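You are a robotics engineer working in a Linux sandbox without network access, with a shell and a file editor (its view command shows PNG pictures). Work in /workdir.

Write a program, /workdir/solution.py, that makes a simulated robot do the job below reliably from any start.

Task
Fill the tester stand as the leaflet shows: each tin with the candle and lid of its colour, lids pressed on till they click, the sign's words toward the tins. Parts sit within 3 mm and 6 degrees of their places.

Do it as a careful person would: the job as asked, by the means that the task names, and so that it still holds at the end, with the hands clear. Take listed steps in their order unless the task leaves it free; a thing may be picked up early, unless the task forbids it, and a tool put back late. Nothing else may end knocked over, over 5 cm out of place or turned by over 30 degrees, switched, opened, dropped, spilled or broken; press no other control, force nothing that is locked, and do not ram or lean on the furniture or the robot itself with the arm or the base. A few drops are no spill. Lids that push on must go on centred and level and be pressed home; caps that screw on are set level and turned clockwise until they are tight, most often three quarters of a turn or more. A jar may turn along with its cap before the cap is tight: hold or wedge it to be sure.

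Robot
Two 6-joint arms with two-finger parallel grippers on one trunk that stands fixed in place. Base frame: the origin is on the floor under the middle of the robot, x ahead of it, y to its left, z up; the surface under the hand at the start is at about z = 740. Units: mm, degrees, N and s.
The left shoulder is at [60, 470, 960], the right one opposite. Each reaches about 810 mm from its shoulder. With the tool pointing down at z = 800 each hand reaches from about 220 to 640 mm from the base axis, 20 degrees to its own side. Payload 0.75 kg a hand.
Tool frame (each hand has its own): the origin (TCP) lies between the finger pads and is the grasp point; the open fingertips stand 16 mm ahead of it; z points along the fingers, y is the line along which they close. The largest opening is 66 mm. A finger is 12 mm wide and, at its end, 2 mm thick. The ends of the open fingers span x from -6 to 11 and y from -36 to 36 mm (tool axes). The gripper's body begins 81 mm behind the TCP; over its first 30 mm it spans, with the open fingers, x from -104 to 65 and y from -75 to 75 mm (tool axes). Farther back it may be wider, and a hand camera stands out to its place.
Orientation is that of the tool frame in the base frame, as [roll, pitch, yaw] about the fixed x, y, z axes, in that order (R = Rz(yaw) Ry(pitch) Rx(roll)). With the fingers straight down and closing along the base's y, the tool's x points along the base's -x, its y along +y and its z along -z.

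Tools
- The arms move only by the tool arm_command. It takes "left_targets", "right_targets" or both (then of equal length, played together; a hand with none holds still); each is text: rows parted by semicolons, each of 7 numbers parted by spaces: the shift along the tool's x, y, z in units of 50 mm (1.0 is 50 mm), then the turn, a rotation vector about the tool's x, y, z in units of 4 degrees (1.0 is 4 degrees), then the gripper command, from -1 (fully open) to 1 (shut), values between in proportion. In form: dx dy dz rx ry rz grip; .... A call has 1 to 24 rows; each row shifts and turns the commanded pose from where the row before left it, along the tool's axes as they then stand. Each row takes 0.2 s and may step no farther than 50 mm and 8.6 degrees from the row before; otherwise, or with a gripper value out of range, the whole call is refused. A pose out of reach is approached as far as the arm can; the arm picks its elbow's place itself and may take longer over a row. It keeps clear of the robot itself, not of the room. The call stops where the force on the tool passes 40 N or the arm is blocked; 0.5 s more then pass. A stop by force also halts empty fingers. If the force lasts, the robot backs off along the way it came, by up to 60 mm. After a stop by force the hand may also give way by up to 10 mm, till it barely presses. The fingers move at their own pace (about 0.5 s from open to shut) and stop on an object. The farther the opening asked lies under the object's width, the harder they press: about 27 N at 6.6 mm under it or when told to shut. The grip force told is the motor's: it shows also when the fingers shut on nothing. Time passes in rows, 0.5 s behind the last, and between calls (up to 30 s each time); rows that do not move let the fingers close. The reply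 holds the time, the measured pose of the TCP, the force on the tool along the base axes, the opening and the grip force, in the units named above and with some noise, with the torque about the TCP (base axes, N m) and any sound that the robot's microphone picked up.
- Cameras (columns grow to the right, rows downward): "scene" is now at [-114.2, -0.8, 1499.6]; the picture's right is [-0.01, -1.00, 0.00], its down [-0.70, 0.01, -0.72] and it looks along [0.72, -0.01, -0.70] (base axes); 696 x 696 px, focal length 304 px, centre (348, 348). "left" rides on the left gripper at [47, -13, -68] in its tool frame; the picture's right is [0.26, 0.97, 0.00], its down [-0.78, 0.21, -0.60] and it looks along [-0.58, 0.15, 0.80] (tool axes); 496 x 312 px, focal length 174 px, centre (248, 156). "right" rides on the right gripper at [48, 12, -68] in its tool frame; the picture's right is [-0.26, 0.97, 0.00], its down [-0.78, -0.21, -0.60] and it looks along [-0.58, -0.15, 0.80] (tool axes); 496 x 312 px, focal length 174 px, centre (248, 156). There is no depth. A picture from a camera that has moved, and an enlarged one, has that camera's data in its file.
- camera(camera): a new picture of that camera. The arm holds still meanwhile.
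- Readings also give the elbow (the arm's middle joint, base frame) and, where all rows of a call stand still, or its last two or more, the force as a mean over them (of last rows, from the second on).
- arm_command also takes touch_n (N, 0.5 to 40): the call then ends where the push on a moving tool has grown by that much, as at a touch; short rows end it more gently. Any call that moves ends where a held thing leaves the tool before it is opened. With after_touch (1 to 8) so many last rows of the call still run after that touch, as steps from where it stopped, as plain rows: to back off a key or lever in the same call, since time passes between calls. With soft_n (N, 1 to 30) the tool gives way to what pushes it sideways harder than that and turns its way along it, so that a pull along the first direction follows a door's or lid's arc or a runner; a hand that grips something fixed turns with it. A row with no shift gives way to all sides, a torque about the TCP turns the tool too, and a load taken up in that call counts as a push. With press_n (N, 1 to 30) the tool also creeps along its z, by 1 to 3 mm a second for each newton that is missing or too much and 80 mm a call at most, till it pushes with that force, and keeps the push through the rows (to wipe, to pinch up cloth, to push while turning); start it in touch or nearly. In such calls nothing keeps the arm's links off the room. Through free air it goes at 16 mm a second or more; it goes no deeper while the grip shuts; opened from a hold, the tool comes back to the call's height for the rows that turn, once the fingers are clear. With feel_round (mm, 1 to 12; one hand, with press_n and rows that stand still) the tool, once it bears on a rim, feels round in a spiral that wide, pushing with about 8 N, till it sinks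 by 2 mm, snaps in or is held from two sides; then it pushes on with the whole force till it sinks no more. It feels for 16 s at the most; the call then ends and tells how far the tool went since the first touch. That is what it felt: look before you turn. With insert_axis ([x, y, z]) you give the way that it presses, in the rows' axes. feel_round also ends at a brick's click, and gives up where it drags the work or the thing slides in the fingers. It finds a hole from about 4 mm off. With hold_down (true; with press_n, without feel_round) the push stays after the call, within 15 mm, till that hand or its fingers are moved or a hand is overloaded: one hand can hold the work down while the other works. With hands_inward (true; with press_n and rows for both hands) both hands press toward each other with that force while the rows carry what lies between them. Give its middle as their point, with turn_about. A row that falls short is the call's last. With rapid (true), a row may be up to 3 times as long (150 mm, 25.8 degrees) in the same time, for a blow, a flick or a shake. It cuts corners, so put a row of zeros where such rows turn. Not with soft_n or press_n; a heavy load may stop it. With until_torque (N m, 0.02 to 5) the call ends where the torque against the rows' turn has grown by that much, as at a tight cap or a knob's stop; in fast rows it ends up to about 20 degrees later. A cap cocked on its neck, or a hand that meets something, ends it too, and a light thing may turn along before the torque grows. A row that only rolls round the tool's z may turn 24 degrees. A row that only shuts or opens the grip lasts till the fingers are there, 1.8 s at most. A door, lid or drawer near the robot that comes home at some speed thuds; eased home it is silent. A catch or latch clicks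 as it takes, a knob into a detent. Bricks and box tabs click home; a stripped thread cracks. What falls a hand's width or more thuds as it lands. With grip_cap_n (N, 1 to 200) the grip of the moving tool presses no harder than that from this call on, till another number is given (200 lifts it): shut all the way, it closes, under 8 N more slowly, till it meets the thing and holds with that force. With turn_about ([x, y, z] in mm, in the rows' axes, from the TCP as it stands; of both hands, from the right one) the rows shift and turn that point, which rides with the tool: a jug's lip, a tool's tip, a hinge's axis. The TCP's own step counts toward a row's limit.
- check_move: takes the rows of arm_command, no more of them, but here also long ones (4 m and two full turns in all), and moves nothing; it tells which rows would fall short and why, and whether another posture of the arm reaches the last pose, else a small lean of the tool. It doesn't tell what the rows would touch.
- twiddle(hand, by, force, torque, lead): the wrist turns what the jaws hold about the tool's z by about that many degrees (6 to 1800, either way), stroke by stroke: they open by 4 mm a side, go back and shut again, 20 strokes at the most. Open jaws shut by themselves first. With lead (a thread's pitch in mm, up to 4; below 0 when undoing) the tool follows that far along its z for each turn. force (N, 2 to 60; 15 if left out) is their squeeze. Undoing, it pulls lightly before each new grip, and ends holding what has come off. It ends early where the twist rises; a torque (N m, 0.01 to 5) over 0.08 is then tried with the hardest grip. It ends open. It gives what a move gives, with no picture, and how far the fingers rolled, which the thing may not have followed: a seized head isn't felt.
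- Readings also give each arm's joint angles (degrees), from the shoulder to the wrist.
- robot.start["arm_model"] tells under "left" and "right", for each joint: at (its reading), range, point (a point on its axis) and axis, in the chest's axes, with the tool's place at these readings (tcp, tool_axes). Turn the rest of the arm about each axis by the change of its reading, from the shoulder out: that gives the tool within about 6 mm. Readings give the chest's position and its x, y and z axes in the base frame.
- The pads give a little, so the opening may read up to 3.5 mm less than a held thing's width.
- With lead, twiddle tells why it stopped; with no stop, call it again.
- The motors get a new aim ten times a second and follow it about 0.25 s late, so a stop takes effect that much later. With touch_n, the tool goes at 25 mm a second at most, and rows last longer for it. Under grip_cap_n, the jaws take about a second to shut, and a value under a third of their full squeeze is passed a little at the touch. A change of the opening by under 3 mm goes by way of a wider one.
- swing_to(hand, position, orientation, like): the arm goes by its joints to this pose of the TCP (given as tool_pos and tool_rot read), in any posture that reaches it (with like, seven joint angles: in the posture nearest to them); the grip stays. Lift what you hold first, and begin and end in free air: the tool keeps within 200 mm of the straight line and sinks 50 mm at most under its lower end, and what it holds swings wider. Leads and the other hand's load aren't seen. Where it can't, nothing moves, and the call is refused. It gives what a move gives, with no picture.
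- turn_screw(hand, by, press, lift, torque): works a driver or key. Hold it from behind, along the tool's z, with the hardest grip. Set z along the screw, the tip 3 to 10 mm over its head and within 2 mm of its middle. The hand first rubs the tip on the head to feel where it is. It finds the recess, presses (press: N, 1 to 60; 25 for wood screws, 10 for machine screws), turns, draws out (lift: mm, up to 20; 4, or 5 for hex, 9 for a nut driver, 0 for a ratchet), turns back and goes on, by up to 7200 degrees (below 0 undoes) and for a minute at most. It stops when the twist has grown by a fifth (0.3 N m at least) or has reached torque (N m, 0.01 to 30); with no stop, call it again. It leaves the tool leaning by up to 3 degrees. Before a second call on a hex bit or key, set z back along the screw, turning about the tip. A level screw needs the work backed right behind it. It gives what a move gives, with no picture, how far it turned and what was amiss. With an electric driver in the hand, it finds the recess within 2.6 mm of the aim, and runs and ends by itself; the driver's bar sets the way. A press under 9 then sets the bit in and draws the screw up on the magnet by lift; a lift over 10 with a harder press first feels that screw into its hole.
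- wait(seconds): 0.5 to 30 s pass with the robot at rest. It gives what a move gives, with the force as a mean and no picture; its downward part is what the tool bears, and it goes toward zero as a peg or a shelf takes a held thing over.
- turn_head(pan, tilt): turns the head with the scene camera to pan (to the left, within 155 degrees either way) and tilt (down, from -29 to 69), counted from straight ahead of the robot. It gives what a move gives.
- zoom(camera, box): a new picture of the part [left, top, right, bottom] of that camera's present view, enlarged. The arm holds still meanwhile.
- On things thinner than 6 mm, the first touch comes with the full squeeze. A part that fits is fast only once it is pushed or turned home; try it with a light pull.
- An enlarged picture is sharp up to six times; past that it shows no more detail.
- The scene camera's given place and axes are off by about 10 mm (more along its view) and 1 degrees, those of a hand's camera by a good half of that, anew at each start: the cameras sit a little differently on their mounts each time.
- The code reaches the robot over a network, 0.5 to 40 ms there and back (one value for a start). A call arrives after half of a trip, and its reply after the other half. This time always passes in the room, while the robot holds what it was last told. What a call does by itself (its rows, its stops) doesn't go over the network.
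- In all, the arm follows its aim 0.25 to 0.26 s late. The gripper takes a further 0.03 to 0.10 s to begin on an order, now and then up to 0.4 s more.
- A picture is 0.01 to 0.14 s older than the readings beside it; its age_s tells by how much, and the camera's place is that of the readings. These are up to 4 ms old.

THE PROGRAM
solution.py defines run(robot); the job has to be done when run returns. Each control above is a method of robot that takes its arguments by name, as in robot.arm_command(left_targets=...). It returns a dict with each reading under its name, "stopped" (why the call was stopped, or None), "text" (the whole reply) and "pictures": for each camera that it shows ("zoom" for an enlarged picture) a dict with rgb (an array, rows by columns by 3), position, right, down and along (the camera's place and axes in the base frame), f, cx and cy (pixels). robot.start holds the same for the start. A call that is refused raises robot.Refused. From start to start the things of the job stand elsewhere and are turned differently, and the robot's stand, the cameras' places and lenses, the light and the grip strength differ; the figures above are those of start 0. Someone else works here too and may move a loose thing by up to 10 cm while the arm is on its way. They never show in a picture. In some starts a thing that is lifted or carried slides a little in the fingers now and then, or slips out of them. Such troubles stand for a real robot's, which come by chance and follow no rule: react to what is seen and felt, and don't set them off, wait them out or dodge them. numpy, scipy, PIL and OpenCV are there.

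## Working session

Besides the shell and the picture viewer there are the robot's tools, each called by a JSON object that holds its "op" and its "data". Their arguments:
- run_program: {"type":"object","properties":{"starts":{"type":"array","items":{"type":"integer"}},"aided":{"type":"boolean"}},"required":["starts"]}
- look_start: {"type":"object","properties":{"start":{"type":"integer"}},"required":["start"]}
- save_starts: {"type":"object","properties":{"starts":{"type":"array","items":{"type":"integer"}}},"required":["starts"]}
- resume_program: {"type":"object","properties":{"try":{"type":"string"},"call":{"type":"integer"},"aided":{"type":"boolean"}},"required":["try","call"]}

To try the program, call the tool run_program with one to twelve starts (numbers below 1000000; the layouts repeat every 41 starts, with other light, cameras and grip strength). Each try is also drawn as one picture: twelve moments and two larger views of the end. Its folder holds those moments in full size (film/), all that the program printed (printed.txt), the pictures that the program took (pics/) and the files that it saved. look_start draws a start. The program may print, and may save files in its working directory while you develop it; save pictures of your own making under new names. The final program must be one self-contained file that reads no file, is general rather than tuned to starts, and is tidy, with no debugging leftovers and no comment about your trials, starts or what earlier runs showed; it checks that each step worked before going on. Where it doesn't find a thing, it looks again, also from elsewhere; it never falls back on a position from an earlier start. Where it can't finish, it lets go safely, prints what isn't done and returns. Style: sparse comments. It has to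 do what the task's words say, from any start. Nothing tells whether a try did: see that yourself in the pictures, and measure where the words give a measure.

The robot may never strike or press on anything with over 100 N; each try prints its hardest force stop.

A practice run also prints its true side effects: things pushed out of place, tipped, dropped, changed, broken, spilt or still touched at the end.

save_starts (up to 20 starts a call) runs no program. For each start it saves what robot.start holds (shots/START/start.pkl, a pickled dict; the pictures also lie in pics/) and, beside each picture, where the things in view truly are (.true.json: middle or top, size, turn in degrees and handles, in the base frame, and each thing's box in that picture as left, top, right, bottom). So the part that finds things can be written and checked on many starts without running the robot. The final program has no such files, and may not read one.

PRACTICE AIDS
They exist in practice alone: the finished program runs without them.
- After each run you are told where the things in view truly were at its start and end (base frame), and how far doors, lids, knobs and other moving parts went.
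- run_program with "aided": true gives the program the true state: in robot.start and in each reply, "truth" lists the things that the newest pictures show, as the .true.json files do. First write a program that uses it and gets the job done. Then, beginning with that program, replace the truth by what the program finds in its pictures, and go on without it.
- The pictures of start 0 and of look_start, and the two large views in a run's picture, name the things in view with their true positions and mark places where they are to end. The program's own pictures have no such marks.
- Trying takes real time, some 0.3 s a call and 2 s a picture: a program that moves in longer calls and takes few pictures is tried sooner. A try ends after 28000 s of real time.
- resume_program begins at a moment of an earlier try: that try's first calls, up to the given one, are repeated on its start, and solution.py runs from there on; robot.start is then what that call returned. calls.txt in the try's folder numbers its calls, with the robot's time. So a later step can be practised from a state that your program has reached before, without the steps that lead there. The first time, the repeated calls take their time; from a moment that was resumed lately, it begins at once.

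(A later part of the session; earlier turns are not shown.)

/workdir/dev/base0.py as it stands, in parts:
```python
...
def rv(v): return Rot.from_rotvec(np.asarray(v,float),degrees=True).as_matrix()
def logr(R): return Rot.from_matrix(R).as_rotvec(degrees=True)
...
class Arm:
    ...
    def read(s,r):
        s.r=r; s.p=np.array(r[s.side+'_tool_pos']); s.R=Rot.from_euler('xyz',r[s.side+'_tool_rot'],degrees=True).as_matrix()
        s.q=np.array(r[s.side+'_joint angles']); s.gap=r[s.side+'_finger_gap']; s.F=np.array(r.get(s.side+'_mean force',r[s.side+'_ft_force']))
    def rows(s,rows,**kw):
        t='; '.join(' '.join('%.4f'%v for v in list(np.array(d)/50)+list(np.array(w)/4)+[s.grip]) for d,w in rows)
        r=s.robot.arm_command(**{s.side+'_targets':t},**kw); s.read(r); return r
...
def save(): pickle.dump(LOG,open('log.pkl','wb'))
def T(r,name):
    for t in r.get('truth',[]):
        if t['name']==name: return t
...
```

{"op": "run_program", "data": {"starts": [5,19,2], "aided": true}}

```text
start 5: the program ran to its end; ended at 222 s after 237 calls; force stops 0; side effects: none; picture: runs/004_start5/film.png
truly, at the start (base frame, mm): tester stand middle [490.0, -20.0, 761.0], turned -90.0 degrees; pink tester tin middle [585.0, 229.0, 767.0], turned 81.0 degrees; pink tester candle middle [499.0, 193.0, 764.0], turned 52.0 degrees; purple tester tin middle [371.0, 163.0, 767.0], turned 121.0 degrees; purple tester candle middle [663.0, 367.0, 755.0], turned 90.0 degrees; green tester tin middle [389.0, -22.0, 767.0], turned 149.0 degrees; green tester candle middle [510.0, -183.0, 764.0], turned 162.0 degrees; scent sign middle [415.0, -188.0, 786.0], turned -90.0 degrees; pink tester lid middle [296.0, -60.0, 746.0], turned -90.0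 degrees; purple tester lid middle [586.0, -142.0, 755.0], turned 81.0 degrees; green tester lid middle [613.0, -319.0, 751.0], turned -152.0 degrees; grey kit board middle [465.0, -20.0, 752.0], turned -90.0 degrees
truly, at the end (base frame, mm): tester stand middle [490.0, -20.0, 761.0], turned -90.0 degrees; pink tester tin middle [585.0, 229.0, 767.0], turned 81.0 degrees; pink tester candle middle [499.0, 193.0, 764.0], turned 52.0 degrees; purple tester tin middle [371.0, 163.0, 767.0], turned 121.0 degrees; purple tester candle middle [663.0, 367.0, 755.0], turned 90.0 degrees; green tester tin middle [389.0, -22.0, 767.0], turned 149.0 degrees; green tester candle middle [510.0, -183.0, 764.0], turned 162.0 degrees; scent sign middle [415.0, -188.0, 786.0], turned -90.0 degrees; pink tester lid middle [296.0, -60.0, 746.0], turned -90.0 degrees; purple tester lid middle [586.0, -142.0, 755.0], turned 81.0 degrees; green tester lid middle [613.0, -319.0, 751.0], turned -152.0 degrees; brown shipping carton left bottom flap middle [340.0, -710.0, 749.0], turned to 0.0 degrees (shut 90.0, open 0.0); brown shipping carton front bottom flap middle [336.0, -745.0, 742.0], turned to 0.0 degrees (shut 90.0, open 0.0); brown shipping carton left wall middle [430.0, -710.0, 749.0], turned to 2.0 degrees (shut 90.0, open 0.0); purple t-shirt middle [515.0, 652.0, 773.0], its own corners (two of the hem, then the upper outer ends) [[489.0, 608.0, 775.0], [480.0, 631.0, 741.0], [522.0, 692.0, 741.0], [540.0, 535.0, 751.0]], the middle of its top edge [578.0, 645.0, 742.0], 18% lying open; brown shipping carton middle [430.0, -745.0, 742.0], turned -90.0 degrees
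truly, parts that move: brown shipping carton left bottom flap turns from 90 (shut) to 0 (open) degrees: 0 at the start, 0 to 0 on the way, 0 at the end; brown shipping carton front bottom flap turns from 90 (shut) to 0 (open) degrees: 0 at the start, 0 to 0 on the way, 0 at the end; brown shipping carton left wall turns from 90 (shut) to 0 (open) degrees: 2 at the start, 2 to 2 on the way, 2 at the end; brown shipping carton left top flap turns from 90 (shut) to 0 (open) degrees: 0 at the start, 0 to 0 on the way, 0 at the end
ep 0 -1 [11.14  0.13 12.16] [ 0.   1.6 -0. ] [-5.4  5.  -2.2]
step 0 -1 [8.56 0.07 3.74] [ 0.   0.8 -0. ] [-6.7  7.6 -1.3]
step 0 -1 [ 7.24  0.09 -0.16] [-0.   0.5 -0. ] [-7.4  9.2 -1.3]
step 0 -1 [5.55 0.34 0.63] [-0.   0.5 -0. ] [-7.6  9.  -0.9]
step 0 -1 [ 4.21  0.36 -0.28] [ 0.   0.4 -0. ] [-6.8  7.9 -0.8]
step 0 -1 [ 2.16  0.42 -0.19] [-0.   0.5 -0. ] [-5.9  7.1 -1. ]
step 0 -1 [ 0.89  0.51 -0.4 ] [-0.   0.5 -0. ] [-3.8  5.9  0.6]
step 1 1 [-0.18  0.51 -0.  ] [ 0.   0.4 -0. ] [-2.9  3.2  0.4]
step 1 1 [0.13 1.98 1.  ] [ 0.   0.5 -0.1] [-0.6 -1.1  1.3]
step 1 1 [0.54 4.22 4.  ] [ 0.   0.8 -0.1] [-3.6  3.3 -0.8]
step 1 1 [0.05 5.1  0.39] [ 0.   0.5 -0.1] [-3.5  3.1  0.4]
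step 1 1 [-0.2   6.6   0.09] [ 0.   0.4 -0.1] [-1.8  1.8 -0.3]
step 1 1 [-0.17  8.09 -0.02] [ 0.   0.4 -0.1] [-2.   1.2  0.7]
step 1 1 [-0.02  9.29  0.18] [ 0.   0.4 -0.1] [-0.9  1.2  1.5]
step 1 1 [-0.01 10.49  0.38] [ 0.   0.4 -0.1] [-0.4  0.1  0.5]
step 1 -1 [ 1.24 10.7   6.39] [ 0.1  1.1 -0.1] [ 1.6 -2.3  0.5]
step 1 -1 [ 0.75 10.52  4.19] [ 0.1  0.9 -0. ] [-2.9  3.2  0. ]
step 1 -1 [0.03 8.93 0.08] [0.1 0.5 0.1] [-2.1  2.2  0.8]
step 1 -1 [0.01 8.65 0.08] [0.1 0.5 0.1] [-2.5  3.3  1.3]
step 1 -1 [-0.1   7.09 -0.11] [ 0.1  0.4 -0. ] [-2.1  1.7  0.7]
step 1 -1 [-0.56  5.49 -0.11] [ 0.1  0.4 -0. ] [-1.1  1.3  0.3]
step 1 -1 [-0.29  3.07 -0.21] [ 0.1  0.4 -0. ] [-0.1  0.1  1. ]
step 1 -1 [-0.63  2.24  0.39] [ 0.1  0.4 -0. ] [-0.6  0.7  1.7]
step 2 1 [-0.63  2.24  0.39] [ 0.1  0.4 -0. ] [-1.6  1.9  0.8]
step 2 1 [-0.79  2.11  0.89] [ 0.1  0.4 -0. ] [-0.7  1.1  1. ]
step 2 1 [-1.57  2.09  1.29] [ 0.1  0.1 -0. ] [ 0.6 -0.1  1.8]
step 2 1 [ 1.93  2.1  22.31] [ 0.1   2.   -0.01] [ 4.4 -4.3 -0.7]
step 2 1 [ 3.14  1.75 30.01] [ 0.1   2.6  -0.01] [ 6.3 -6.7 -0.5]
step 2 1 [ 2.85  1.63 30.91] [ 0.1   2.6  -0.01] [ 5.8 -6.5 -1.8]
step 2 1 [ 3.06  1.69 32.61] [ 0.1   2.6  -0.01] [ 5.8 -7.2 -1.9]
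step 2 1 [ 3.52  1.44 35.02] [ 0.1   2.7  -0.01] [ 7.2 -6.9 -2.2]
step 2 -1 [ 3.74  1.5  33.92] [ 0.1   2.6  -0.01] [ 6.8 -6.7 -1.8]
step 2 -1 [ 3.67  1.43 33.72] [ 0.1   2.6  -0.01] [ 4.6 -4.9 -2.2]
step 2 -1 [ 3.34  1.23 27.72] [ 0.1   2.4  -0.01] [-1.2  3.6 -1.8]
step 2 -1 [ 2.92  1.26 25.61] [0.1  2.3  0.09] [-0.9  1.4 -2.9]
step 2 -1 [ 3.07  1.25 25.31] [0.1  2.3  0.09] [-0.4  0.7 -2.9]
step 2 -1 [ 1.42  1.06 12.81] [0.1 1.4 0.1] [ 2.1 -1.4  0.2]
step 2 -1 [ 1.71  1.18 13.51] [0.1 1.5 0.1] [ 2.5 -3.9 -0.6]
step 2 -1 [0.49 1.25 3.5 ] [0.1 0.8 0.1] [-3.2  3.5  0.6]
66 65.9
50 50.0
30 29.9
10 9.9
0 0.1

start 19: the program ran to its end; ended at 221 s after 237 calls; force stops 3, the hardest at 40 N; side effects: none; picture: runs/004_start19/film.png
truly, at the start (base frame, mm): tester stand middle [490.0, -20.0, 761.0], turned -90.0 degrees; pink tester tin middle [590.0, 133.0, 767.0], turned 17.0 degrees; pink tester candle middle [327.0, 267.0, 762.0], turned -174.0 degrees; purple tester tin middle [460.0, 199.0, 767.0], turned -24.0 degrees; purple tester candle middle [506.0, 388.0, 755.0], turned -149.0 degrees; green tester tin middle [339.0, 151.0, 767.0], turned -89.0 degrees; green tester candle middle [295.0, 68.0, 755.0], turned -136.0 degrees; scent sign middle [415.0, -188.0, 786.0], turned -90.0 degrees; pink tester lid middle [367.0, -310.0, 755.0], turned -99.0 degrees; purple tester lid middle [371.0, -31.0, 755.0], turned 37.0 degrees; green tester lid middle [338.0, -192.0, 755.0], turned 121.0 degrees; grey kit board middle [465.0, -20.0, 752.0], turned -90.0 degrees
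truly, at the end (base frame, mm): tester stand middle [490.0, -20.0, 761.0], turned -90.0 degrees; pink tester tin middle [590.0, 133.0, 767.0], turned 17.0 degrees; pink tester candle middle [327.0, 267.0, 762.0], turned -174.0 degrees; purple tester tin middle [460.0, 199.0, 767.0], turned -24.0 degrees; purple tester candle middle [506.0, 388.0, 755.0], turned -149.0 degrees; green tester tin middle [339.0, 151.0, 767.0], turned -89.0 degrees; green tester candle middle [295.0, 68.0, 755.0], turned -136.0 degrees; scent sign middle [415.0, -188.0, 786.0], turned -90.0 degrees; pink tester lid middle [367.0, -310.0, 755.0], turned -99.0 degrees; purple tester lid middle [371.0, -31.0, 755.0], turned 37.0 degrees; green tester lid middle [338.0, -192.0, 755.0], turned 121.0 degrees; brown shipping carton left bottom flap middle [340.0, -710.0, 749.0], turned to 0.0 degrees (shut 90.0, open 0.0); brown shipping carton front bottom flap middle [336.0, -745.0, 742.0], turned to 0.0 degrees (shut 90.0, open 0.0); brown shipping carton left wall middle [430.0, -710.0, 749.0], turned to 2.0 degrees (shut 90.0, open 0.0); purple t-shirt middle [515.0, 652.0, 773.0], its own corners (two of the hem, then the upper outer ends) [[489.0, 608.0, 775.0], [480.0, 631.0, 741.0], [522.0, 692.0, 741.0], [540.0, 535.0, 751.0]], the middle of its top edge [578.0, 645.0, 742.0], 18% lying open; brown shipping carton middle [430.0, -745.0, 742.0], turned -90.0 degrees
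truly, parts that move: brown shipping carton left bottom flap turns from 90 (shut) to 0 (open) degrees: 0 at the start, 0 to 0 on the way, 0 at the end; brown shipping carton front bottom flap turns from 90 (shut) to 0 (open) degrees: 0 at the start, 0 to 0 on the way, 0 at the end; brown shipping carton left wall turns from 90 (shut) to 0 (open) degrees: 2 at the start, 2 to 2 on the way, 2 at the end; brown shipping carton left top flap turns from 90 (shut) to 0 (open) degrees: 0 at the start, 0 to 0 on the way, 0 at the end
   -0.34 -26.45] [ 0.  -2.8  0.1] [-7.2  7.2 -1.2]
step 0 -1 [  3.17  -0.22 -26.87] [ 0.  -2.8  0.1] [-6.9  8.3 -1.6]
step 0 -1 [  1.67  -0.33 -26.88] [-0.  -2.7 -0. ] [-7.2  9.6 -1.5]
step 0 -1 [ -0.23  -0.13 -26.3 ] [-0.  -2.5 -0. ] [-6.4  8.  -0.6]
step 0 -1 [ -1.41   0.02 -27.72] [-0.  -2.7 -0. ] [-7.4  7.9 -1. ]
step 0 -1 [ -3.49  -0.2  -26.94] [ 0.  -2.6 -0. ] [-5.1  5.9 -1.9]
step 1 1 [ -4.05  -0.16 -27.44] [ 0.  -2.6 -0. ] [-5.7  5.7 -0.7]
step 1 1 [ -3.55   0.99 -20.04] [ 0.  -2.1 -0. ] [ 0.3 -0.2 -0.7]
step 1 1 [ -3.53   1.92 -23.23] [ 0.  -2.2 -0. ] [-4.3  4.8  0. ]
step 1 1 [ -2.75   3.98 -16.62] [-0.  -1.6 -0. ] [ 4.  -5.1  0.8]
step 1 1 [ -3.27   5.59 -24.33] [ 0.  -2.2 -0. ] [-4.9  5.9 -0.7]
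step 1 1 [-0.99  6.95 -4.  ] [-0.  -0.3  0.1] [ 6.1 -8.  -0.6]
step 1 1 [-1.03  8.88 -8.  ] [-0.  -0.8  0.1] [-2.4  1.7 -1.8]
step 1 1 [ -2.33  10.69 -21.21] [ 0.  -1.8  0.1] [ 0.4 -1.3 -0.3]
step 1 -1 [ -2.41  11.05 -17.81] [ 0.  -1.7  0.1] [-3.3  3.3 -1.2]
step 1 -1 [ -2.1   10.81 -15.5 ] [ 0.  -1.5  0.1] [-2.3  4.4 -1.2]
step 1 -1 [ -2.31   9.69 -16.11] [ 0.  -1.6  0.1] [-0.5  0.5 -0.6]
step 1 -1 [ -3.65   8.31 -24.93] [ 0.  -2.3  0.1] [0.4 0.3 1.7]
step 1 -1 [ -3.53   6.31 -22.63] [ 0.  -2.2  0.1] [ 3.4 -2.5  1.3]
step 1 -1 [-1.68  4.73 -6.01] [ 0.  -0.8 -0. ] [ 6.2 -7.8 -1.2]
step 1 -1 [-1.51  3.66 -8.81] [ 0.  -0.9 -0. ] [ 4.8 -4.9 -0.3]
step 1 -1 [ -1.74   1.15 -16.02] [ 0.  -1.4  0.1] [-2.9  4.8 -1.7]
step 2 1 [-1.24  1.15 -3.31] [-0.  -0.4  0.1] [ 7.6 -7.9 -0.1]
step 2 1 [-1.45  1.1  -3.91] [-0.  -0.6  0.1] [ 5.2 -5.  -0.3]
step 2 1 [-1.17  0.57  0.79] [-0.  -0.4  0.1] [ 4.1 -4.5 -0.3]
step 2 1 [-1.33  0.58  1.69] [-0.  -0.4  0.1] [ 7.5 -8.8 -0.7]
step 2 1 [-2.81  0.42 -6.93] [ 0.  -1.3  0.1] [-3.4  4.3 -1.6]
step 2 1 [-1.62  0.6   2.88] [-0.  -0.6  0.1] [ 0.8 -0.6 -1.8]
step 2 1 [-2.18  0.49  1.98] [-0.  -0.7  0.1] [ 3.8 -5.2 -0.6]
step 2 1 [-1.49  0.22  8.79] [-0.  -0.3  0.1] [ 8.4 -9.  -0.5]
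step 2 -1 [-1.    0.12  8.79] [-0.  -0.3  0.1] [ 1.5  0.  -3.2]
step 2 -1 [-2.25  0.29  0.18] [-0.  -0.9  0.1] [-1.9  2.4 -2.4]
step 2 -1 [-2.45  0.38 -0.63] [-0.  -0.9  0.1] [ 5.1 -6.4 -0.8]
step 2 -1 [-0.51  0.24  2.6 ] [-0.  -0.4  0.1] [ 7.8 -8.  -0.4]
step 2 -1 [ -3.69   0.22 -18.74] [ 0.  -2.3  0.1] [-4.4  6.5 -1. ]
step 2 -1 [ -3.64   0.23 -23.24] [ 0.  -2.5  0.1] [-5.8  7.3 -0.5]
step 2 -1 [ -3.7    0.16 -24.64] [ 0.  -2.6  0.1] [-6.4  6.7 -0.9]
step 2 -1 [ -3.02   0.11 -22.13] [ 0.  -2.3  0.1] [-0.9  0.6 -0.4]
66 66.0
50 50.0
30 30.2
10 9.8
0 0.2

start 2: the program ran to its end; ended at 212 s after 237 calls; force stops 0; side effects: none; picture: runs/004_start2/film.png
truly, at the start (base frame, mm): tester stand middle [490.0, 30.0, 761.0], turned -90.0 degrees; pink tester tin middle [696.0, 297.0, 758.0], turned 65.0 degrees; pink tester candle middle [536.0, 406.0, 755.0], turned 156.0 degrees; purple tester tin middle [517.0, 293.0, 767.0], turned -105.0 degrees; purple tester candle middle [352.0, 132.0, 764.0], turned 178.0 degrees; green tester tin middle [590.0, 166.0, 767.0], turned -101.0 degrees; green tester candle middle [316.0, 322.0, 760.0], turned -132.0 degrees; scent sign middle [415.0, -138.0, 786.0], turned -90.0 degrees; pink tester lid middle [329.0, 41.0, 754.0], turned -131.0 degrees; purple tester lid middle [470.0, -150.0, 755.0], turned -5.0 degrees; green tester lid middle [336.0, -176.0, 755.0], turned 129.0 degrees; grey kit board middle [465.0, 30.0, 752.0], turned -90.0 degrees
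truly, at the end (base frame, mm): tester stand middle [490.0, 30.0, 761.0], turned -90.0 degrees; pink tester tin middle [696.0, 297.0, 758.0], turned 65.0 degrees; pink tester candle middle [536.0, 406.0, 755.0], turned 156.0 degrees; purple tester tin middle [517.0, 293.0, 767.0], turned -105.0 degrees; purple tester candle middle [352.0, 132.0, 764.0], turned 178.0 degrees; green tester tin middle [590.0, 166.0, 767.0], turned -101.0 degrees; green tester candle middle [316.0, 322.0, 760.0], turned -132.0 degrees; scent sign middle [415.0, -138.0, 786.0], turned -90.0 degrees; pink tester lid middle [329.0, 41.0, 754.0], turned -131.0 degrees; purple tester lid middle [470.0, -150.0, 755.0], turned -5.0 degrees; green tester lid middle [336.0, -176.0, 755.0], turned 129.0 degrees; brown shipping carton left bottom flap middle [340.0, -660.0, 749.0], turned to 0.0 degrees (shut 90.0, open 0.0); brown shipping carton front bottom flap middle [336.0, -695.0, 742.0], turned to 0.0 degrees (shut 90.0, open 0.0); brown shipping carton left wall middle [430.0, -660.0, 749.0], turned to 2.0 degrees (shut 90.0, open 0.0); brown shipping carton middle [430.0, -695.0, 742.0], turned -90.0 degrees; purple t-shirt middle [515.0, 702.0, 773.0], its own corners (two of the hem, then the upper outer ends) [[489.0, 658.0, 775.0], [480.0, 681.0, 741.0], [522.0, 742.0, 741.0], [540.0, 585.0, 751.0]], the middle of its top edge [578.0, 695.0, 742.0], 18% lying open
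truly, parts that move: brown shipping carton left bottom flap turns from 90 (shut) to 0 (open) degrees: 0 at the start, 0 to 0 on the way, 0 at the end; brown shipping carton front bottom flap turns from 90 (shut) to 0 (open) degrees: 0 at the start, 0 to 0 on the way, 0 at the end; brown shipping carton left wall turns from 90 (shut) to 0 (open) degrees: 2 at the start, 2 to 2 on the way, 2 at the end; brown shipping carton left top flap turns from 90 (shut) to 0 (open) degrees: 0 at the start, 0 to 0 on the way, 0 at the end
 22.15] [-0.   2.5  0.1] [ 6.9 -7.1 -1.1]
step 0 -1 [15.27 -0.37 21.35] [-0.   2.4  0.1] [-1.4  0.3 -1.7]
step 0 -1 [12.86 -0.35 17.86] [-0.   1.9  0.1] [-1.5  2.3 -2.4]
step 0 -1 [10.58 -0.32 13.86] [-0.   1.4  0.1] [-2.9  3.4 -1.7]
step 0 -1 [ 8.02 -0.58  9.77] [-0.   1.   0.1] [-3.6  3.9 -1.2]
step 0 -1 [ 6.24 -0.49  6.58] [-0.   0.6  0.1] [-4.4  5.1 -1.1]
step 0 -1 [ 3.68 -0.32  1.49] [0.  0.1 0.1] [-7.   6.4 -0.6]
step 0 -1 [ 2.48 -0.38  1.39] [0.  0.2 0.1] [-7.6  7.4 -0.8]
step 0 -1 [ 0.85 -0.57  1.2 ] [0.  0.1 0.1] [-6.6  6.4 -0.6]
step 1 1 [-0.14 -0.28  2.  ] [0.  0.2 0.1] [-4.9  5.8  0.2]
step 1 1 [0.09 1.2  2.1 ] [-0.   0.2  0. ] [-5.8  6.5 -0.4]
step 1 1 [0.1  2.47 2.1 ] [0.  0.2 0.1] [-5.5  6.3  0.2]
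step 1 1 [0.12 3.89 1.9 ] [0.  0.2 0.1] [-6.3  5.6 -1.1]
step 1 1 [-0.01  5.3   1.9 ] [0.  0.2 0.1] [-6.8  5.  -0.5]
step 1 1 [-0.21  6.51  1.7 ] [0.  0.2 0.1] [-3.1  3.2  0.4]
step 1 1 [-0.12  7.99  2.  ] [0.  0.2 0.1] [-4.7  4.1 -0.2]
step 1 1 [-0.03  9.76  2.  ] [0.  0.2 0. ] [-6.1  5.8 -1.2]
step 1 -1 [-0.17  9.76  1.8 ] [0.  0.2 0. ] [-6.5  7.1 -1.6]
step 1 -1 [-0.25  9.69  1.7 ] [0.  0.2 0. ] [-4.6  4.  -0.6]
step 1 -1 [-0.26  8.28  1.9 ] [0.  0.2 0.1] [0.5 0.1 1. ]
step 1 -1 [-0.07  6.37  2.4 ] [0.  0.3 0.1] [ 1.5 -0.5  1.2]
step 1 -1 [-0.01  5.45  2.4 ] [0.  0.3 0.1] [ 1.4 -0.8  1.3]
step 1 -1 [0.11 3.32 2.7 ] [0.  0.3 0.1] [-1.   0.6  1.3]
step 1 -1 [0.18 2.4  2.7 ] [0.  0.3 0.1] [0.3 0.1 0.6]
step 1 -1 [0.17 1.41 2.9 ] [0.  0.3 0.1] [-3.5  3.4  0. ]
step 2 1 [0.1  1.34 3.  ] [0.  0.3 0.1] [ 0.9 -0.5  1.4]
step 2 1 [-0.4   1.28  3.2 ] [0.  0.2 0.1] [ 2.  -1.5  1.4]
step 2 1 [-0.75  1.21  3.6 ] [0.  0.2 0.1] [-0.6  0.1  1.3]
step 2 1 [-0.96  1.14  4.2 ] [0.  0.1 0.1] [ 0.5 -0.8  2.5]
step 2 1 [-0.11  0.57  6.1 ] [0.  0.2 0. ] [0.  1.8 2.9]
step 2 1 [-0.75  0.5   6.3 ] [ 0.  -0.   0.1] [ 0.  -0.1  2. ]
step 2 1 [-0.53  0.57  9.  ] [-0.  0.  0.] [ 1.6 -1.3  1.2]
step 2 1 [-0.6  0.5  9.5] [-0.  0.  0.] [ 1.6 -0.6  2.4]
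step 2 -1 [-0.46  0.36  9.8 ] [-0.  0.  0.] [-0.4  1.   1.4]
step 2 -1 [-0.46  0.36  9.9 ] [ 0.  -0.   0.1] [-2.7  1.9 -0.8]
step 2 -1 [-0.39  0.29 10.  ] [ 0.  -0.   0.1] [-2.1  2.3 -0.5]
step 2 -1 [ 0.46  0.28 10.  ] [0.  0.3 0.1] [-3.2  3.3 -0.5]
step 2 -1 [ 0.89  0.27 10.  ] [-0.   0.4  0.1] [-3.8  4.7  0.2]
step 2 -1 [1.66 0.05 9.69] [-0.   0.7  0.1] [-4.5  5.2 -1.3]
step 2 -1 [1.16 0.13 7.7 ] [-0.   0.6  0.1] [-6.1  5.8 -1. ]
step 2 -1 [0.66 0.06 5.8 ] [-0.   0.6  0.1] [-5.3  5.9 -0.8]
66 66.3
50 50.0
30 29.9
10 9.9
0 0.0
```

```bash
ls /workdir/runs/*
```

```text
/workdir/runs/003_start0:
calls.txt
film
film.png
pics
printed.txt
solution.py

/workdir/runs/004_start19:
calls.txt
film
film.png
log.pkl
pics
printed.txt
solution.py

/workdir/runs/004_start2:
calls.txt
film
film.png
log.pkl
pics
printed.txt
solution.py

/workdir/runs/004_start5:
calls.txt
film
film.png
log.pkl
pics
printed.txt
solution.py
```

```bash
cd /workdir; grep -v '^step' runs/004_start19/printed.txt | tr -s ' ' | head -80; grep '^step' runs/004_start19/printed.txt | head -48 | tr -s ' ' | cut -d']' -f1 | cut -c6- | paste - - - -
```

```text
right 100 200 0 0 [ 2.09 -7.5 -3.2 -0.63 -0.08 -0.3 ] [45.7 34.8 0. 58. -0.5 87.6 -0.3] [-5.13 -5.12 -1.39]
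right 100 200 0 0 [ 0.69 0.7 0.2 -0.35 -0.08 0.2 ] [46.4 35.9 0. 55.4 -0.3 88.9 -0.2] [-5.41 -6.46 -2.02]
right 100 200 0 0 [ 0.39 1.1 -0.8 -0.21 0.07 0.2 ] [46.4 35.9 0. 55.6 -0.1 88.7 -0.2] [1.99 2. 1.79]
right 60 120 0 0 [-1.55 0.98 1.4 -0.15 0.28 -0.1 ] [46.5 48.7 0. 47.2 0.1 84.4 0.2] [-5.96 -6.4 -0.22]
right 60 120 0 0 [ 0.75 2.58 -1.2 0.5 -0.2 -0.1 ] [46.4 48.8 0. 47.6 0.2 83.1 0.1] [2.13 1.73 1.53]
right 60 120 0 0 [-0.25 -0.52 -5.4 -0.01 0.28 -0. ] [46.2 48.8 0. 48.4 0.2 83. -0.1] [3.37 3.98 0.67]
right 60 120 0 -45 [-0.35 -2.62 -5.7 -0.51 0.29 -0. ] [46.2 48.8 0. 48.5 -0.2 83.3 44.9] [-0.28 -0.7 -0.94]
right 60 120 0 -45 [ 0.35 -1.32 0.4 -0.3 0.19 -0.1 ] [46.2 48.7 0. 47.3 0. 84.3 45. ] [-1.32 -0.99 -0.86]
right 60 120 0 -45 [ 0.65 -0.12 1.9 -0.1 0.1 -0.1 ] [46.2 48.7 0. 47.1 0. 84.3 45. ] [-3.04 -3.69 -1.51]
right 60 120 0 45 [ 0.55 0.68 -2. 0.2 0. -0.2 ] [ 46.3 48.7 0. 47.9 0. 83.3 -44.9] [ 3.76 3.52 -0.07]
right 60 120 0 45 [ 0.25 0.58 -2.1 0.1 0. -0. ] [ 46.3 48.7 0. 48. 0. 83.3 -45.1] [5.27 5.41 0.01]
right 60 120 0 45 [-0.15 -0.12 -2.3 -0. 0.1 -0. ] [ 46.3 48.7 0. 48. 0. 83.4 -45.1] [ 5.04 4.85 -0.02]
right 60 120 0 90 [-1.55 -0.52 -1.3 -0.5 0.2 0.3 ] [ 46.5 48.6 0. 47.9 -0.3 83.9 -90.1] [ 1.45 1.54 -1.76]
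right 60 120 0 90 [-1.35 0.08 0.3 -0.36 0.06 0.3 ] [ 46.5 48.6 0. 47.7 -0.2 84. -90.1] [-0.23 -0.09 -1.53]
right 60 120 0 90 [ 0.05 0.38 0.6 -0.07 -0.07 0.1 ] [ 46.4 48.6 0. 47.7 -0.1 83.8 -90. ] [ 1.38 1.46 -1.34]
right 60 90 15 0 [ 1.05 -1.32 -2.9 -0.01 0.28 -0.25] [46.1 38.8 0. 73.9 0.3 52.6 -0.2] [ 6.48 5.79 -1.35]
right 60 90 15 0 [ 0.55 0.08 -0.5 0.35 -0.07 -0.35] [46.2 38.4 0. 74.1 0.1 52.3 0.1] [ 6. 5.73 -1.42]
right 60 90 15 0 [-0.25 -1.32 -0.5 -0.28 -0. -0.05] [46.3 38.4 0. 74.1 -0.2 52.8 0.1] [ 1.36 1.41 -2.18]
right 30 90 30 0 [-0.17 0.79 0.3 0.06 0.06 0.05] [46.4 36.8 0. 80.9 0.1 32.3 -0.1] [ 5.63 5.46 -2.07]
right 30 90 30 0 [-0.27 0.79 0.5 0.06 0.06 0.05] [46.4 36.8 0. 81. 0.1 32.3 -0.1] [ 4.89 4.62 -1.82]
right 30 90 30 0 [-0.57 0.49 0.5 0. 0. 0.3 ] [46.4 36.7 0. 81.1 0.1 32.2 -0.3] [ 4.4 5.57 -2.02]
right 60 90 30 0 [ 0.65 0.08 1.1 0.08 -0.2 -0.15] [46.3 31.7 0. 90.3 -0.4 27.9 0.5] [ 4.23 4.74 -1.58]
right 60 90 30 0 [ 0.15 -0.42 0.4 0.08 -0.2 -0.15] [46.3 31.7 0. 90.6 -0.5 27.6 0.5] [ 4.45 4.38 -1.73]
right 60 90 30 0 [-1.15 0.38 0.4 0.06 0.06 0.35] [46.3 31.6 0. 90.6 0.5 27.8 -0.7] [ 1.82 2.49 -2.43]
right 100 100 45 0 [ 0.19 1.5 0.1 0.07 -0.07 0.1 ] [ 46.4 22.5 0. 112.4 0.2 0. -0.2] [ 3.91 3.85 -2.45]
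right 100 100 45 0 [-0.21 0.4 0.2 0.12 -0.02 0.07] [ 46.3 22.3 0. 112.7 0.4 -0.1 -0.4] [ 3.6 4.17 -2.6 ]
right 100 100 45 0 [ 0.09 -0.1 0.3 0.07 -0.07 -0. ] [ 46.3 22.3 0. 112.8 -0.3 -0.2 0.2] [ 3.18 3.38 -2.78]
right 200 120 0 0 [ 0.87 -1.6 11.7 0.8 -1.19 -0.51] [46.2 17.9 0. 98.7 -0.3 62. 0.5] [-3.05 -3.26 -0.67]
right 200 120 0 0 [-0.23 -0.9 2. 0.14 -0.14 -0.3 ] [46.3 19.4 0. 98.5 0. 61.9 0.2] [-3.87 -4.04 0.44]
right 200 120 0 0 [ 0.27 0.2 -0.3 -0. -0. -0.1 ] [46.3 19.9 0. 98.2 0. 61.9 0.1] [-3.9 -4.15 -0.03]
right 200 120 30 0 [-0.13 1.8 -9.8 -1.05 1.36 0.64] [ 46.2 8.9 0. 122.9 1.6 19.9 -2. ] [ 3.37 3.77 -1.97]
right 200 120 30 0 [ 0.17 -0. 0.2 0.36 -0.35 -0. ] [ 46.2 6.9 0. 124.1 0.3 18.5 -0.4] [ 3.71 3.79 -1.03]
right 200 120 30 0 [-0.73 -1.4 -0.9 -0.13 0.01 -0.05] [ 46.3 6.9 0. 124.1 -0.2 19.1 0.1] [ 0.4 0.76 -2.68]
right 60 120 0 0 [-0.45 1.88 14.1 0.73 -0.83 0.1 ] [46.5 47.4 0. 47.4 -0.1 84.3 0. ] [-5. -5.2 -0.18]
right 60 120 0 0 [-0.55 1.18 2.8 0. -0.14 0.2 ] [46.4 48.5 0. 47.4 -0.1 84.1 -0.1] [-2.55 -2.26 0.88]
right 60 120 0 0 [ 1.75 0.58 -0.4 0.43 -0.27 -0. ] [46.2 48.5 0. 47.8 0.1 83.1 -0.1] [1.6 1.81 1.98]
66 65.9
50 49.7
30 30.1
10 10.1
0 0.0
left 100 200 0 0 [ 7.26 4.64 -4.2 0.91 -0.13 0.63] [48.1 46. 0. 38. -0.7 96.6 -0.1] [-5.44 6.22 -1.58]
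left 100 200 0 0 [ 1.06 0.44 -10.9 1.11 0.71 -0.07] [48.7 46.3 0. 38.9 -0.2 96.2 -0.2] [ 5.26 -5.22 1.92]
left 100 200 0 0 [-1.54 -0.06 -8.7 0.55 0.74 -0.17] [48.8 45.3 0. 40.2 0.2 95.4 -0.1] [ 8.65 -9.33 1.96]
left 60 120 0 0 [ 2.38 -3.3 25.6 -2.03 -1.78 -0.07] [48.8 61.4 0. 18.2 0. 97.9 -0.1] [-4.17 5.09 -0.6 ]
left 60 120 0 0 [ -2.92 2.9 -11.4 1.28 1.12 -0.07] [48.8 63.5 0. 20.9 0. 97.2 -0.1] [-0.44 0.59 0.01]
left 60 120 0 0 [-0.52 0.4 13.2 -0.39 -0.47 -0.07] [48.8 62. 0. 19.3 -0.1 98.2 -0.1] [-16.37 18.32 -1.36]
left 60 120 0 -45 [ 1.98 -2.8 -2.6 -0.64 -0.56 0.43] [ 48.8 62.9 0. 20.5 0. 95.8 -44.6] [-2.85 3.56 1.44]
left 60 120 0 -45 [-0.02 -1.1 5.5 -0.43 -0.37 -0.37] [ 48.8 62.6 0. 19.5 0. 97.3 -45.4] [-4.38 4.66 0.79]
left 60 120 0 -45 [ -1.42 1.3 -16.5 0.96 0.94 -0.16] [ 48.8 63.9 0. 21.2 0. 96.3 -45.2] [ 2.97 -3.9 0.63]
left 60 120 0 45 [ -9.22 10.4 10.2 0.69 3.56 -70.5 ] [ 48.7 62.4 0. 19.1 0.1 101.9 -25.6] [-5.6 6.8 -1.7]
left 60 120 0 45 [ 0.58 -0.2 -1.2 -0.94 -0.64 0.03] [48.6 59.8 0. 26.3 0.2 92.8 44.9] [ 2.38 -2.48 -1.16]
left 60 120 0 45 [ 0.78 0. 10.8 -0.65 -0.76 0.03] [48.7 61.1 0. 21.5 -0.1 96.5 44.9] [-5.71 6.9 -0.51]
left 60 120 0 90 [ -4.22 5.8 3.4 1.2 1.48 -30.98] [48.7 63. 0. 19.1 -0.1 99.8 59. ] [ 4.4 -3.5 0.4]
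left 60 120 0 90 [ 1.08 -1.2 9.6 -0.75 -0.66 -0.17] [48.7 62.1 0. 19.7 0. 97.2 89.7] [ 0.34 -0.37 0.36]
left 60 120 0 90 [-0.42 0. -2.5 -0.07 0.08 0.13] [48.7 62.5 0. 21.2 0.1 96.3 90.1] [ 2.43 -2.71 0.03]
left 60 90 15 0 [ -1.32 0.8 -12.6 1.26 0.84 -0.02] [48.9 46.3 0. 61.5 -0.3 58.8 0.2] [ 6.21 -7.57 -1.02]
left 60 90 15 0 [-0.92 0.1 0.8 0.06 -0.07 -0.04] [48.8 44.5 0. 62.4 -0.2 58.2 0.1] [ 6.5 -7.52 -1.07]
left 60 90 15 0 [-0.32 0. -0.2 -0.42 0.02 0.05] [48.6 44.5 0. 62.8 0.4 57.5 -0.3] [ 6.18 -7.6 -0.89]
left 30 90 30 0 [0.79 0.25 0.6 0.09 0.2 0.08] [48.6 42.5 0. 70.3 0.1 37.5 -0.1] [ 5.92 -6.86 -1.72]
left 30 90 30 0 [ 0.89 0.75 -0.3 -0.02 -0.13 0.08] [48.7 42.2 0. 71. -0.1 36.7 0. ] [ 5.82 -6.21 -1.54]
left 30 90 30 0 [ 0.49 0.45 0. -0.02 -0.13 0.18] [48.7 42.2 0. 71. -0.2 36.7 0.2] [ 5.48 -5.71 -1.46]
left 60 90 30 0 [-0.02 -0.2 0.8 0.19 -0.06 -0.27] [48.8 36.8 0. 81. -0.2 32.4 -0.2] [ 4.78 -5.39 -1.67]
left 60 90 30 0 [-0.42 -0.3 1.1 0.06 -0.07 -0.22] [48.8 36.6 0. 81.3 0.1 32.1 -0.3] [ 4.24 -4.61 -1.52]
left 60 90 30 0 [-0.72 0. -0.1 -0.26 -0. 0.13] [48.8 36.6 0. 81.6 0. 31.6 0.2] [ 4.92 -5.77 -1.61]
left 100 100 45 0 [ 0.66 -0.06 2.7 0.05 -0.05 0. ] [ 48.7 26.2 0. 105.1 -0.4 3.7 0.3] [ 3.86 -4.39 -2.05]
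left 100 100 45 0 [ 1.26 -0.66 3.7 -0.42 -0.28 0.16] [ 48.7 26.2 0. 105.2 -0.3 3.2 0.3] [ 3.49 -3.99 -1.3 ]
left 100 100 45 0 [ 0.36 -0.46 2.9 -0.41 -0.45 -0.1 ] [ 48.7 26.2 0. 105.5 1.5 2.8 -1.7] [ 2.3 -2.75 -1.12]
left 200 120 0 0 [-0.48 0.17 9.2 -1.11 -0.71 0.03] [48.7 23.3 0. 90.8 0.2 64.7 -0.2] [-3.48 3.92 -0.56]
left 200 120 0 0 [-0.18 1.17 0.5 -0.08 -0.07 0.03] [48.7 24.5 0. 90.5 0. 65. -0.1] [-4.06 4.57 -0.63]
left 200 120 0 0 [ 0.52 0.07 -1.3 0.08 0.07 0.03] [48.7 25. 0. 90. 0. 65.1 -0.1] [-3.85 4.6 -0.09]
left 200 120 30 0 [ -0.58 -1.03 -11.6 1.55 1.12 -0.17] [ 48.9 13.5 0. 116.4 -0.5 22. 0.4] [ 3.54 -3.92 -1.63]
left 200 120 30 0 [-0.48 -0.63 -0.1 -0.32 0.06 -0.32] [ 48.6 11.6 0. 117.4 1.3 20.9 -1.5] [ 3.02 -4.17 -1.46]
left 200 120 30 0 [ 0.12 0.07 0.9 -0.4 -0. 0.08] [ 48.6 11.4 0. 117.4 0.5 20.9 -0.4] [ 2.68 -3.46 -1.95]
left 60 120 0 0 [ 3.58 -1. 14.9 -1.08 -1.49 0.44] [48.7 62. 0. 18.9 -0.4 97.4 0.3] [-4.05 4.54 0.34]
left 60 120 0 0 [-2.62 3.9 13.7 0.6 0.53 0.13] [ 48.7 63.4 0. 16.4 0. 101.1 0.1] [-8.5 9.74 3.61]
left 60 120 0 0 [-1.52 1.2 -5.6 0.52 0.32 -0.07] [48.8 62.7 0. 21.4 -0.1 96.5 -0.1] [-13.76 16.58 2.07]
66 66.0
50 50.0
30 30.2
0 1 [2.73 0.19 5.58	0 1 [ 4.61 -0.06 9.66	0 1 [ 7.14 -0.22 15.14	0 1 [ 8.21 -0.27 16.53
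0 1 [11.16 -0.28 21.8 	0 1 [12.95 -0.46 23.49	0 1 [14.08 -0.29 23.78	0 1 [15.21 -0.55 23.07
0 -1 [15.21 -0.55 22.87	0 -1 [13.48 -0.44 20.08	0 -1 [10.75 -0.49 15.41	0 -1 [ 8.96 -0.46 12.02
0 -1 [ 6.79 -0.5 7.24	0 -1 [ 4.78 -0.68 3.46	0 -1 [ 3.65 -0.56 3.07	0 -1 [ 1.03 -0.55 3.59
1 1 [ 0.96 -0.48 3.59	1 1 [ 0.95 -0.06 3.69	1 1 [1.13 1.57 3.79	1 1 [0.97 2.56 3.9 
1 1 [0.93 4.12 3.9 	1 1 [1.1 5.89 4. 	1 1 [0.63 7.58 3.21	1 1 [0.6 8.85 3.21
1 -1 [0.53 9.06 3.21	1 -1 [0.53 9.06 3.31	1 -1 [0.54 8.78 3.51	1 -1 [0.53 6.02 3.51
1 -1 [0.41 5.17 3.41	1 -1 [0.28 4.6 3.71	1 -1 [0.61 2.62 4. 	1 -1 [0.43 0.99 3.8 
2 1 [0.37 0.64 4.1 	2 1 [-0.62 0.76 4.21	2 1 [-0.24 0.27 5.6 	2 1 [-0.59 0.19 5.91
2 1 [-1.07 -0.04 7.51	2 1 [-0.76 -0.18 9.41	2 1 [-0.75 -0.18 11.11	2 1 [-0.45 -0.32 12.3 
2 -1 [-0.44 -0.46 13.3 	2 -1 [-0.3 -0.46 13.4 	2 -1 [ 0.97 -0.29 13.39	2 -1 [ 1.25 -0.28 12.99
2 -1 [ 1.61 -0.34 12.89	2 -1 [ 2.25 -0.68 12.68	2 -1 [ 1.52 -0.55 10.19	2 -1 [ 1.66 -0.55 10.08
```

```bash
cd /workdir; cat >> dev/base0.py <<'EOF'
def fk(side,q,frames=False):
    sg=1 if side=='right' else -1
    q1,q2,_,q4,q5,q6,q7=q
    p=np.array([60,-470*sg,960.]); R=rv([0,0,sg*q1]); J=[(p,np.array([0,0,sg*1.]))]
    J.append((p,R[:,1])); R=R@rv([0,q2,0]); p=p+R@[59.55,0,300]
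    J.append((p,R[:,1])); R=R@rv([0,q4-90,0]); p=p+R@[300,0,0]
    J.append((p,sg*R[:,0])); R=R@rv([sg*q5,0,0])
    J.append((p,R[:,1])); R=R@rv([0,q6,0])
    J.append((p,sg*R[:,0])); R=R@rv([sg*q7,0,0]); p=p+R@[199.74,0,0]
    R=R@np.array([[0,0,1],[0,1,0],[-1,0,0.]])
    return (p,R,J) if frames else (p,R)
def torques(A):
    p,R,J=fk(A.side,A.q,True); M=np.array(A.r[A.side+'_moment'])
    return np.array([a@(np.cross((p-o)/1000,A.F)+M) for o,a in J])
OUT=open('out.txt','w') if __name__!='base0' else None
def pr(*a): print(*a,file=OUT,flush=True)
EOF
cat dev/base0.py > solution.py; cat >> solution.py <<'EOF'
def run(robot):
    A=Arm(robot,'right')
    pr(fk('right',A.q),A.p,A.R)
    D=[]
    for q0 in ([40,45,0,55,0,45,0],):
        q0=np.array(q0,float)
        p,R=fk('right',q0)
        r=robot.swing_to(hand='right',position=list(p),orientation=list(Rot.from_matrix(R).as_euler('xyz',degrees=True)),like=list(q0)); A.read(r)
        pr(r['text'])
        qc=q0.copy()
        def go(q,still=0,**kw):
            nonlocal qc
            p0,R0=fk('right',qc); p1,R1=fk('right',q)
            A.rows([(R0.T@(p1-p0),logr(R0.T@R1))]+[(np.zeros(3),np.zeros(3))]*still,**kw); qc=q.copy()
            D.append(np.r_[A.r['clock'],qc,A.q,torques(A),A.p-p1])
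        for k in range(6): go(qc)
        for j in (0,1,3,4,5,6):
            for sg,n in ((1,8),(0,3),(-1,12),(0,3),(1,4)):
                for k in range(n):
                    q=qc.copy(); q[j]+=sg*(0.25 if j<4 else 0.4); go(q)
    np.save('D.npy',np.array(D))
EOF
```

```text
(no output)
```

{"op": "run_program", "data": {"starts": [19]}}

```text
start 19: the program ran to its end; ended at 136 s after 187 calls; force stops 0; side effects: none; picture: runs/005_start19/film.png
truly, at the start (base frame, mm): tester stand middle [490.0, -20.0, 761.0], turned -90.0 degrees; pink tester tin middle [590.0, 133.0, 767.0], turned 17.0 degrees; pink tester candle middle [327.0, 267.0, 762.0], turned -174.0 degrees; purple tester tin middle [460.0, 199.0, 767.0], turned -24.0 degrees; purple tester candle middle [506.0, 388.0, 755.0], turned -149.0 degrees; green tester tin middle [339.0, 151.0, 767.0], turned -89.0 degrees; green tester candle middle [295.0, 68.0, 755.0], turned -136.0 degrees; scent sign middle [415.0, -188.0, 786.0], turned -90.0 degrees; pink tester lid middle [367.0, -310.0, 755.0], turned -99.0 degrees; purple tester lid middle [371.0, -31.0, 755.0], turned 37.0 degrees; green tester lid middle [338.0, -192.0, 755.0], turned 121.0 degrees; grey kit board middle [465.0, -20.0, 752.0], turned -90.0 degrees
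truly, at the end (base frame, mm): tester stand middle [490.0, -20.0, 761.0], turned -90.0 degrees; pink tester tin middle [590.0, 133.0, 767.0], turned 17.0 degrees; pink tester candle middle [327.0, 267.0, 762.0], turned -174.0 degrees; purple tester tin middle [460.0, 199.0, 767.0], turned -24.0 degrees; purple tester candle middle [506.0, 388.0, 755.0], turned -149.0 degrees; green tester tin middle [339.0, 151.0, 767.0], turned -89.0 degrees; green tester candle middle [295.0, 68.0, 755.0], turned -136.0 degrees; scent sign middle [415.0, -188.0, 786.0], turned -90.0 degrees; pink tester lid middle [367.0, -310.0, 755.0], turned -99.0 degrees; purple tester lid middle [371.0, -31.0, 755.0], turned 37.0 degrees; green tester lid middle [338.0, -192.0, 755.0], turned 121.0 degrees; grey kit board middle [465.0, -20.0, 752.0], turned -90.0 degrees; tester stand leaflet middle [771.0, -73.0, 873.0], turned -95.0 degrees
```

```bash
cd /workdir; python3 -c "import matplotlib" ; head -12 runs/005_start19/out.txt; python3 -c "
import numpy as np
np.set_printoptions(suppress=True,precision=1,linewidth=200)
D=np.load('runs/005_start19/D.npy')
I=[0,1,3,4,5,6]
for d in D[:6]: print(d[0],d[8:15]-D[0,1:8],d[15:21],d[21:])
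for k,j in enumerate(I):
    S=D[6+30*k:36+30*k]
    print('joint',j); print(' c',S[:,1+j]-D[0,1+j]); print(' m',S[:,8+j]-D[0,1+j]); print(' t',S[:,15+k]*(1 if k<3 else 10)); print(' others ptp',np.ptp(S[:,8:15],axis=0))
"
```

```text
(array([ 336.27, -112.54, 1009.88]), array([[-1.  , -0.  , -0.01],
       [ 0.  ,  1.  , -0.01],
       [ 0.01, -0.01, -1.  ]])) [ 335.9 -112.4 1010.1] [[-1.   -0.   -0.01]
 [ 0.    1.   -0.01]
 [ 0.01 -0.01 -1.  ]]
clock: 1.6
left_tool_pos: [313.7, 165.7, 1076.2]
left_tool_rot: [179.6, -0.3, -180.0]
left_ft_force: [0.8, -0.6, 1.4]
left_moment: [0.09, 0.12, 0.01]
left_finger_gap: 66.0
left_grasp_force: 0.1
2.3 [ 0.2  0.4  0.   0.7 -0.1  0.5  0.2] [-0.   0.6  2.   0.   1.6  0. ] [ -4.9  -1.1 -10.7]
3.0 [ 0.2  0.4  0.   0.7 -0.1  0.5  0.2] [0.2 0.6 2.  0.  1.5 0. ] [ -4.6  -1.  -10.8]
3.8 [ 0.2  0.4  0.   0.7 -0.1  0.4  0.2] [0.1 0.5 1.8 0.  1.4 0. ] [ -4.4  -1.  -10.7]
4.5 [ 0.2  0.5  0.   0.6 -0.1  0.4  0.2] [0.2 0.4 1.6 0.1 1.2 0. ] [ -4.3  -1.  -10.6]
5.2 [ 0.2  0.5  0.   0.6 -0.1  0.4  0.2] [-0.   0.2  1.4 -0.   1.2 -0. ] [ -4.1  -1.  -10.6]
5.9 [ 0.2  0.5  0.   0.6 -0.1  0.4  0.2] [-0.1  0.3  1.5 -0.   1.2  0. ] [ -4.   -1.  -10.3]
joint 0
 c [ 0.2  0.5  0.8  1.   1.2  1.5  1.8  2.   2.   2.   2.   1.8  1.5  1.2  1.   0.8  0.5  0.2  0.  -0.2 -0.5 -0.8 -1.  -1.  -1.  -1.  -0.8 -0.5 -0.2  0. ]
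 m [ 0.2  0.3  0.7  0.8  1.1  1.4  1.6  2.   2.   2.   2.   2.   1.7  1.3  1.2  0.9  0.6  0.3  0.1 -0.2 -0.2 -0.7 -0.8 -0.9 -0.9 -0.9 -0.9 -0.7 -0.4 -0.1]
 t [ 0.3 -0.7 -0.2  0.  -0.2 -0.3 -0.6  0.1 -0.2 -0.1  0.1 -0.1 -0.3  0.2  0.9  0.4 -0.5  0.2  0.6  0.3  0.1  0.4 -0.3 -0.2 -0.   0.   0.4 -0.2 -0.3 -0.5]
 others ptp [2.9 0.3 0.  0.3 0.6 0.4 1.1]
joint 1
 c [ 0.2  0.5  0.8  1.   1.2  1.5  1.8  2.   2.   2.   2.   1.8  1.5  1.2  1.   0.8  0.5  0.2  0.  -0.2 -0.5 -0.8 -1.  -1.  -1.  -1.  -0.8 -0.5 -0.2  0. ]
 m [0.8 0.9 1.  1.5 1.7 1.8 1.9 2.3 2.3 2.3 2.4 2.4 2.4 2.4 2.4 2.4 2.4 2.4 2.4 2.3 2.3 2.1 2.1 2.1 2.  2.  2.  2.  1.9 1.9]
 t [-0.9 -1.  -1.4  0.7 -0.4  0.1 -1.1  0.5  0.3  0.1 -0.3  0.9 -1.2  1.5 -0.6  0.7 -0.8  1.   0.4  0.9  1.2  0.   0.9  1.   0.9  0.9  0.  -0.6  1.7  1.2]
 others ptp [0.1 1.6 0.  0.6 0.6 1.  0.7]
joint 3
 c [ 0.2  0.5  0.8  1.   1.2  1.5  1.8  2.   2.   2.   2.   1.8  1.5  1.2  1.   0.8  0.5  0.2  0.  -0.2 -0.5 -0.8 -1.  -1.  -1.  -1.  -0.8 -0.5 -0.2  0. ]
 m [ 0.6  0.5  0.8  1.2  1.2  1.5  1.7  1.9  1.8  1.8  1.8  1.4  1.4  1.4  1.2  0.8  0.6  0.4  0.3  0.  -0.4 -0.6 -1.  -1.1 -1.1 -1.2 -1.  -0.5 -0.5 -0.4]
 t [ 1.5  0.7 -1.8  0.  -0.2 -1.4 -1.8  1.9  1.7  1.4  1.3  1.6 -1.5  1.5  1.8  1.6 -1.6  1.4  1.4  0.6  1.9  0.5  1.8  1.9  1.5  1.6 -1.8 -2.   1.8 -1.7]
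 others ptp [0.  0.1 0.  3.1 0.3 1.1 0.1]
joint 4
 c [ 0.4  0.8  1.2  1.6  2.   2.4  2.8  3.2  3.2  3.2  3.2  2.8  2.4  2.   1.6  1.2  0.8  0.4  0.  -0.4 -0.8 -1.2 -1.6 -1.6 -1.6 -1.6 -1.2 -0.8 -0.4 -0. ]
 m [ 0.4  0.9  1.4  1.4  1.7  2.1  2.6  3.   3.   3.   3.   2.9  2.8  2.3  1.8  1.3  1.3  0.8  0.3 -0.3 -0.8 -1.3 -1.4 -1.4 -1.4 -1.4 -1.4 -1.4 -0.5 -0.5]
 t [-0.9  0.7  0.3 -1.1 -0.   0.2 -0.9  0.4 -0.4 -0.4 -0.3 -0.3  1.6  1.4  0.3 -0.4  1.3  0.3 -0.7  1.5  0.4  0.3 -0.2  0.4 -0.  -0.4 -1.6  0.  -0.8  1.2]
 others ptp [0.  0.1 0.  0.8 4.4 0.6 0.6]
joint 5
 c [ 0.4  0.8  1.2  1.6  2.   2.4  2.8  3.2  3.2  3.2  3.2  2.8  2.4  2.   1.6  1.2  0.8  0.4  0.  -0.4 -0.8 -1.2 -1.6 -1.6 -1.6 -1.6 -1.2 -0.8 -0.4  0. ]
 m [ 0.5  0.8  1.   1.3  1.5  2.5  2.6  3.4  3.4  3.4  3.4  3.2  3.2  2.1  2.1  1.8  1.   1.1  0.8  0.5 -0.5 -0.5 -1.4 -1.4 -1.5 -1.5 -1.3 -0.5  0.   0. ]
 t [ -9.   -6.9  -6.1  -7.4 -13.6   9.3 -10.5  11.5   9.7   8.5   1.3   1.1  12.2  -8.3   6.5   1.  -10.3  12.4   4.6   3.2 -10.4   8.7  -9.9  -9.   -8.   -7.7  -5.4   6.2   9.8  -8.4]
 others ptp [0.  0.1 0.  0.5 0.3 4.9 0.3]
joint 6
 c [ 0.4  0.8  1.2  1.6  2.   2.4  2.8  3.2  3.2  3.2  3.2  2.8  2.4  2.   1.6  1.2  0.8  0.4  0.  -0.4 -0.8 -1.2 -1.6 -1.6 -1.6 -1.6 -1.2 -0.8 -0.4 -0. ]
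 m [ 0.2  0.5  0.5  1.1  1.8  2.3  2.7  2.7  2.7  2.7  2.7  2.7  2.7  2.2  1.7  1.7  1.3  0.8  0.2 -0.4 -1.  -1.  -1.6 -1.6 -1.6 -1.6 -1.6 -1.1 -0.7 -0.4]
 t [-0.4 -0.2 -0.3  0.3  0.5  0.5 -0.4 -0.6 -0.6 -0.2 -0.2 -0.5  0.3 -0.  -0.2 -0.2 -0.  -0.2  0.3 -0.3 -0.2 -0.2  0.  -0.1 -0.3  0.1 -0.4  0.2 -0.4 -0.7]
 others ptp [0.  0.  0.  0.5 0.4 0.6 4.3]Traceback (most recent call last):
  File "<string>", line 1, in <module>
    import matplotlib
ModuleNotFoundError: No module named 'matplotlib'
```

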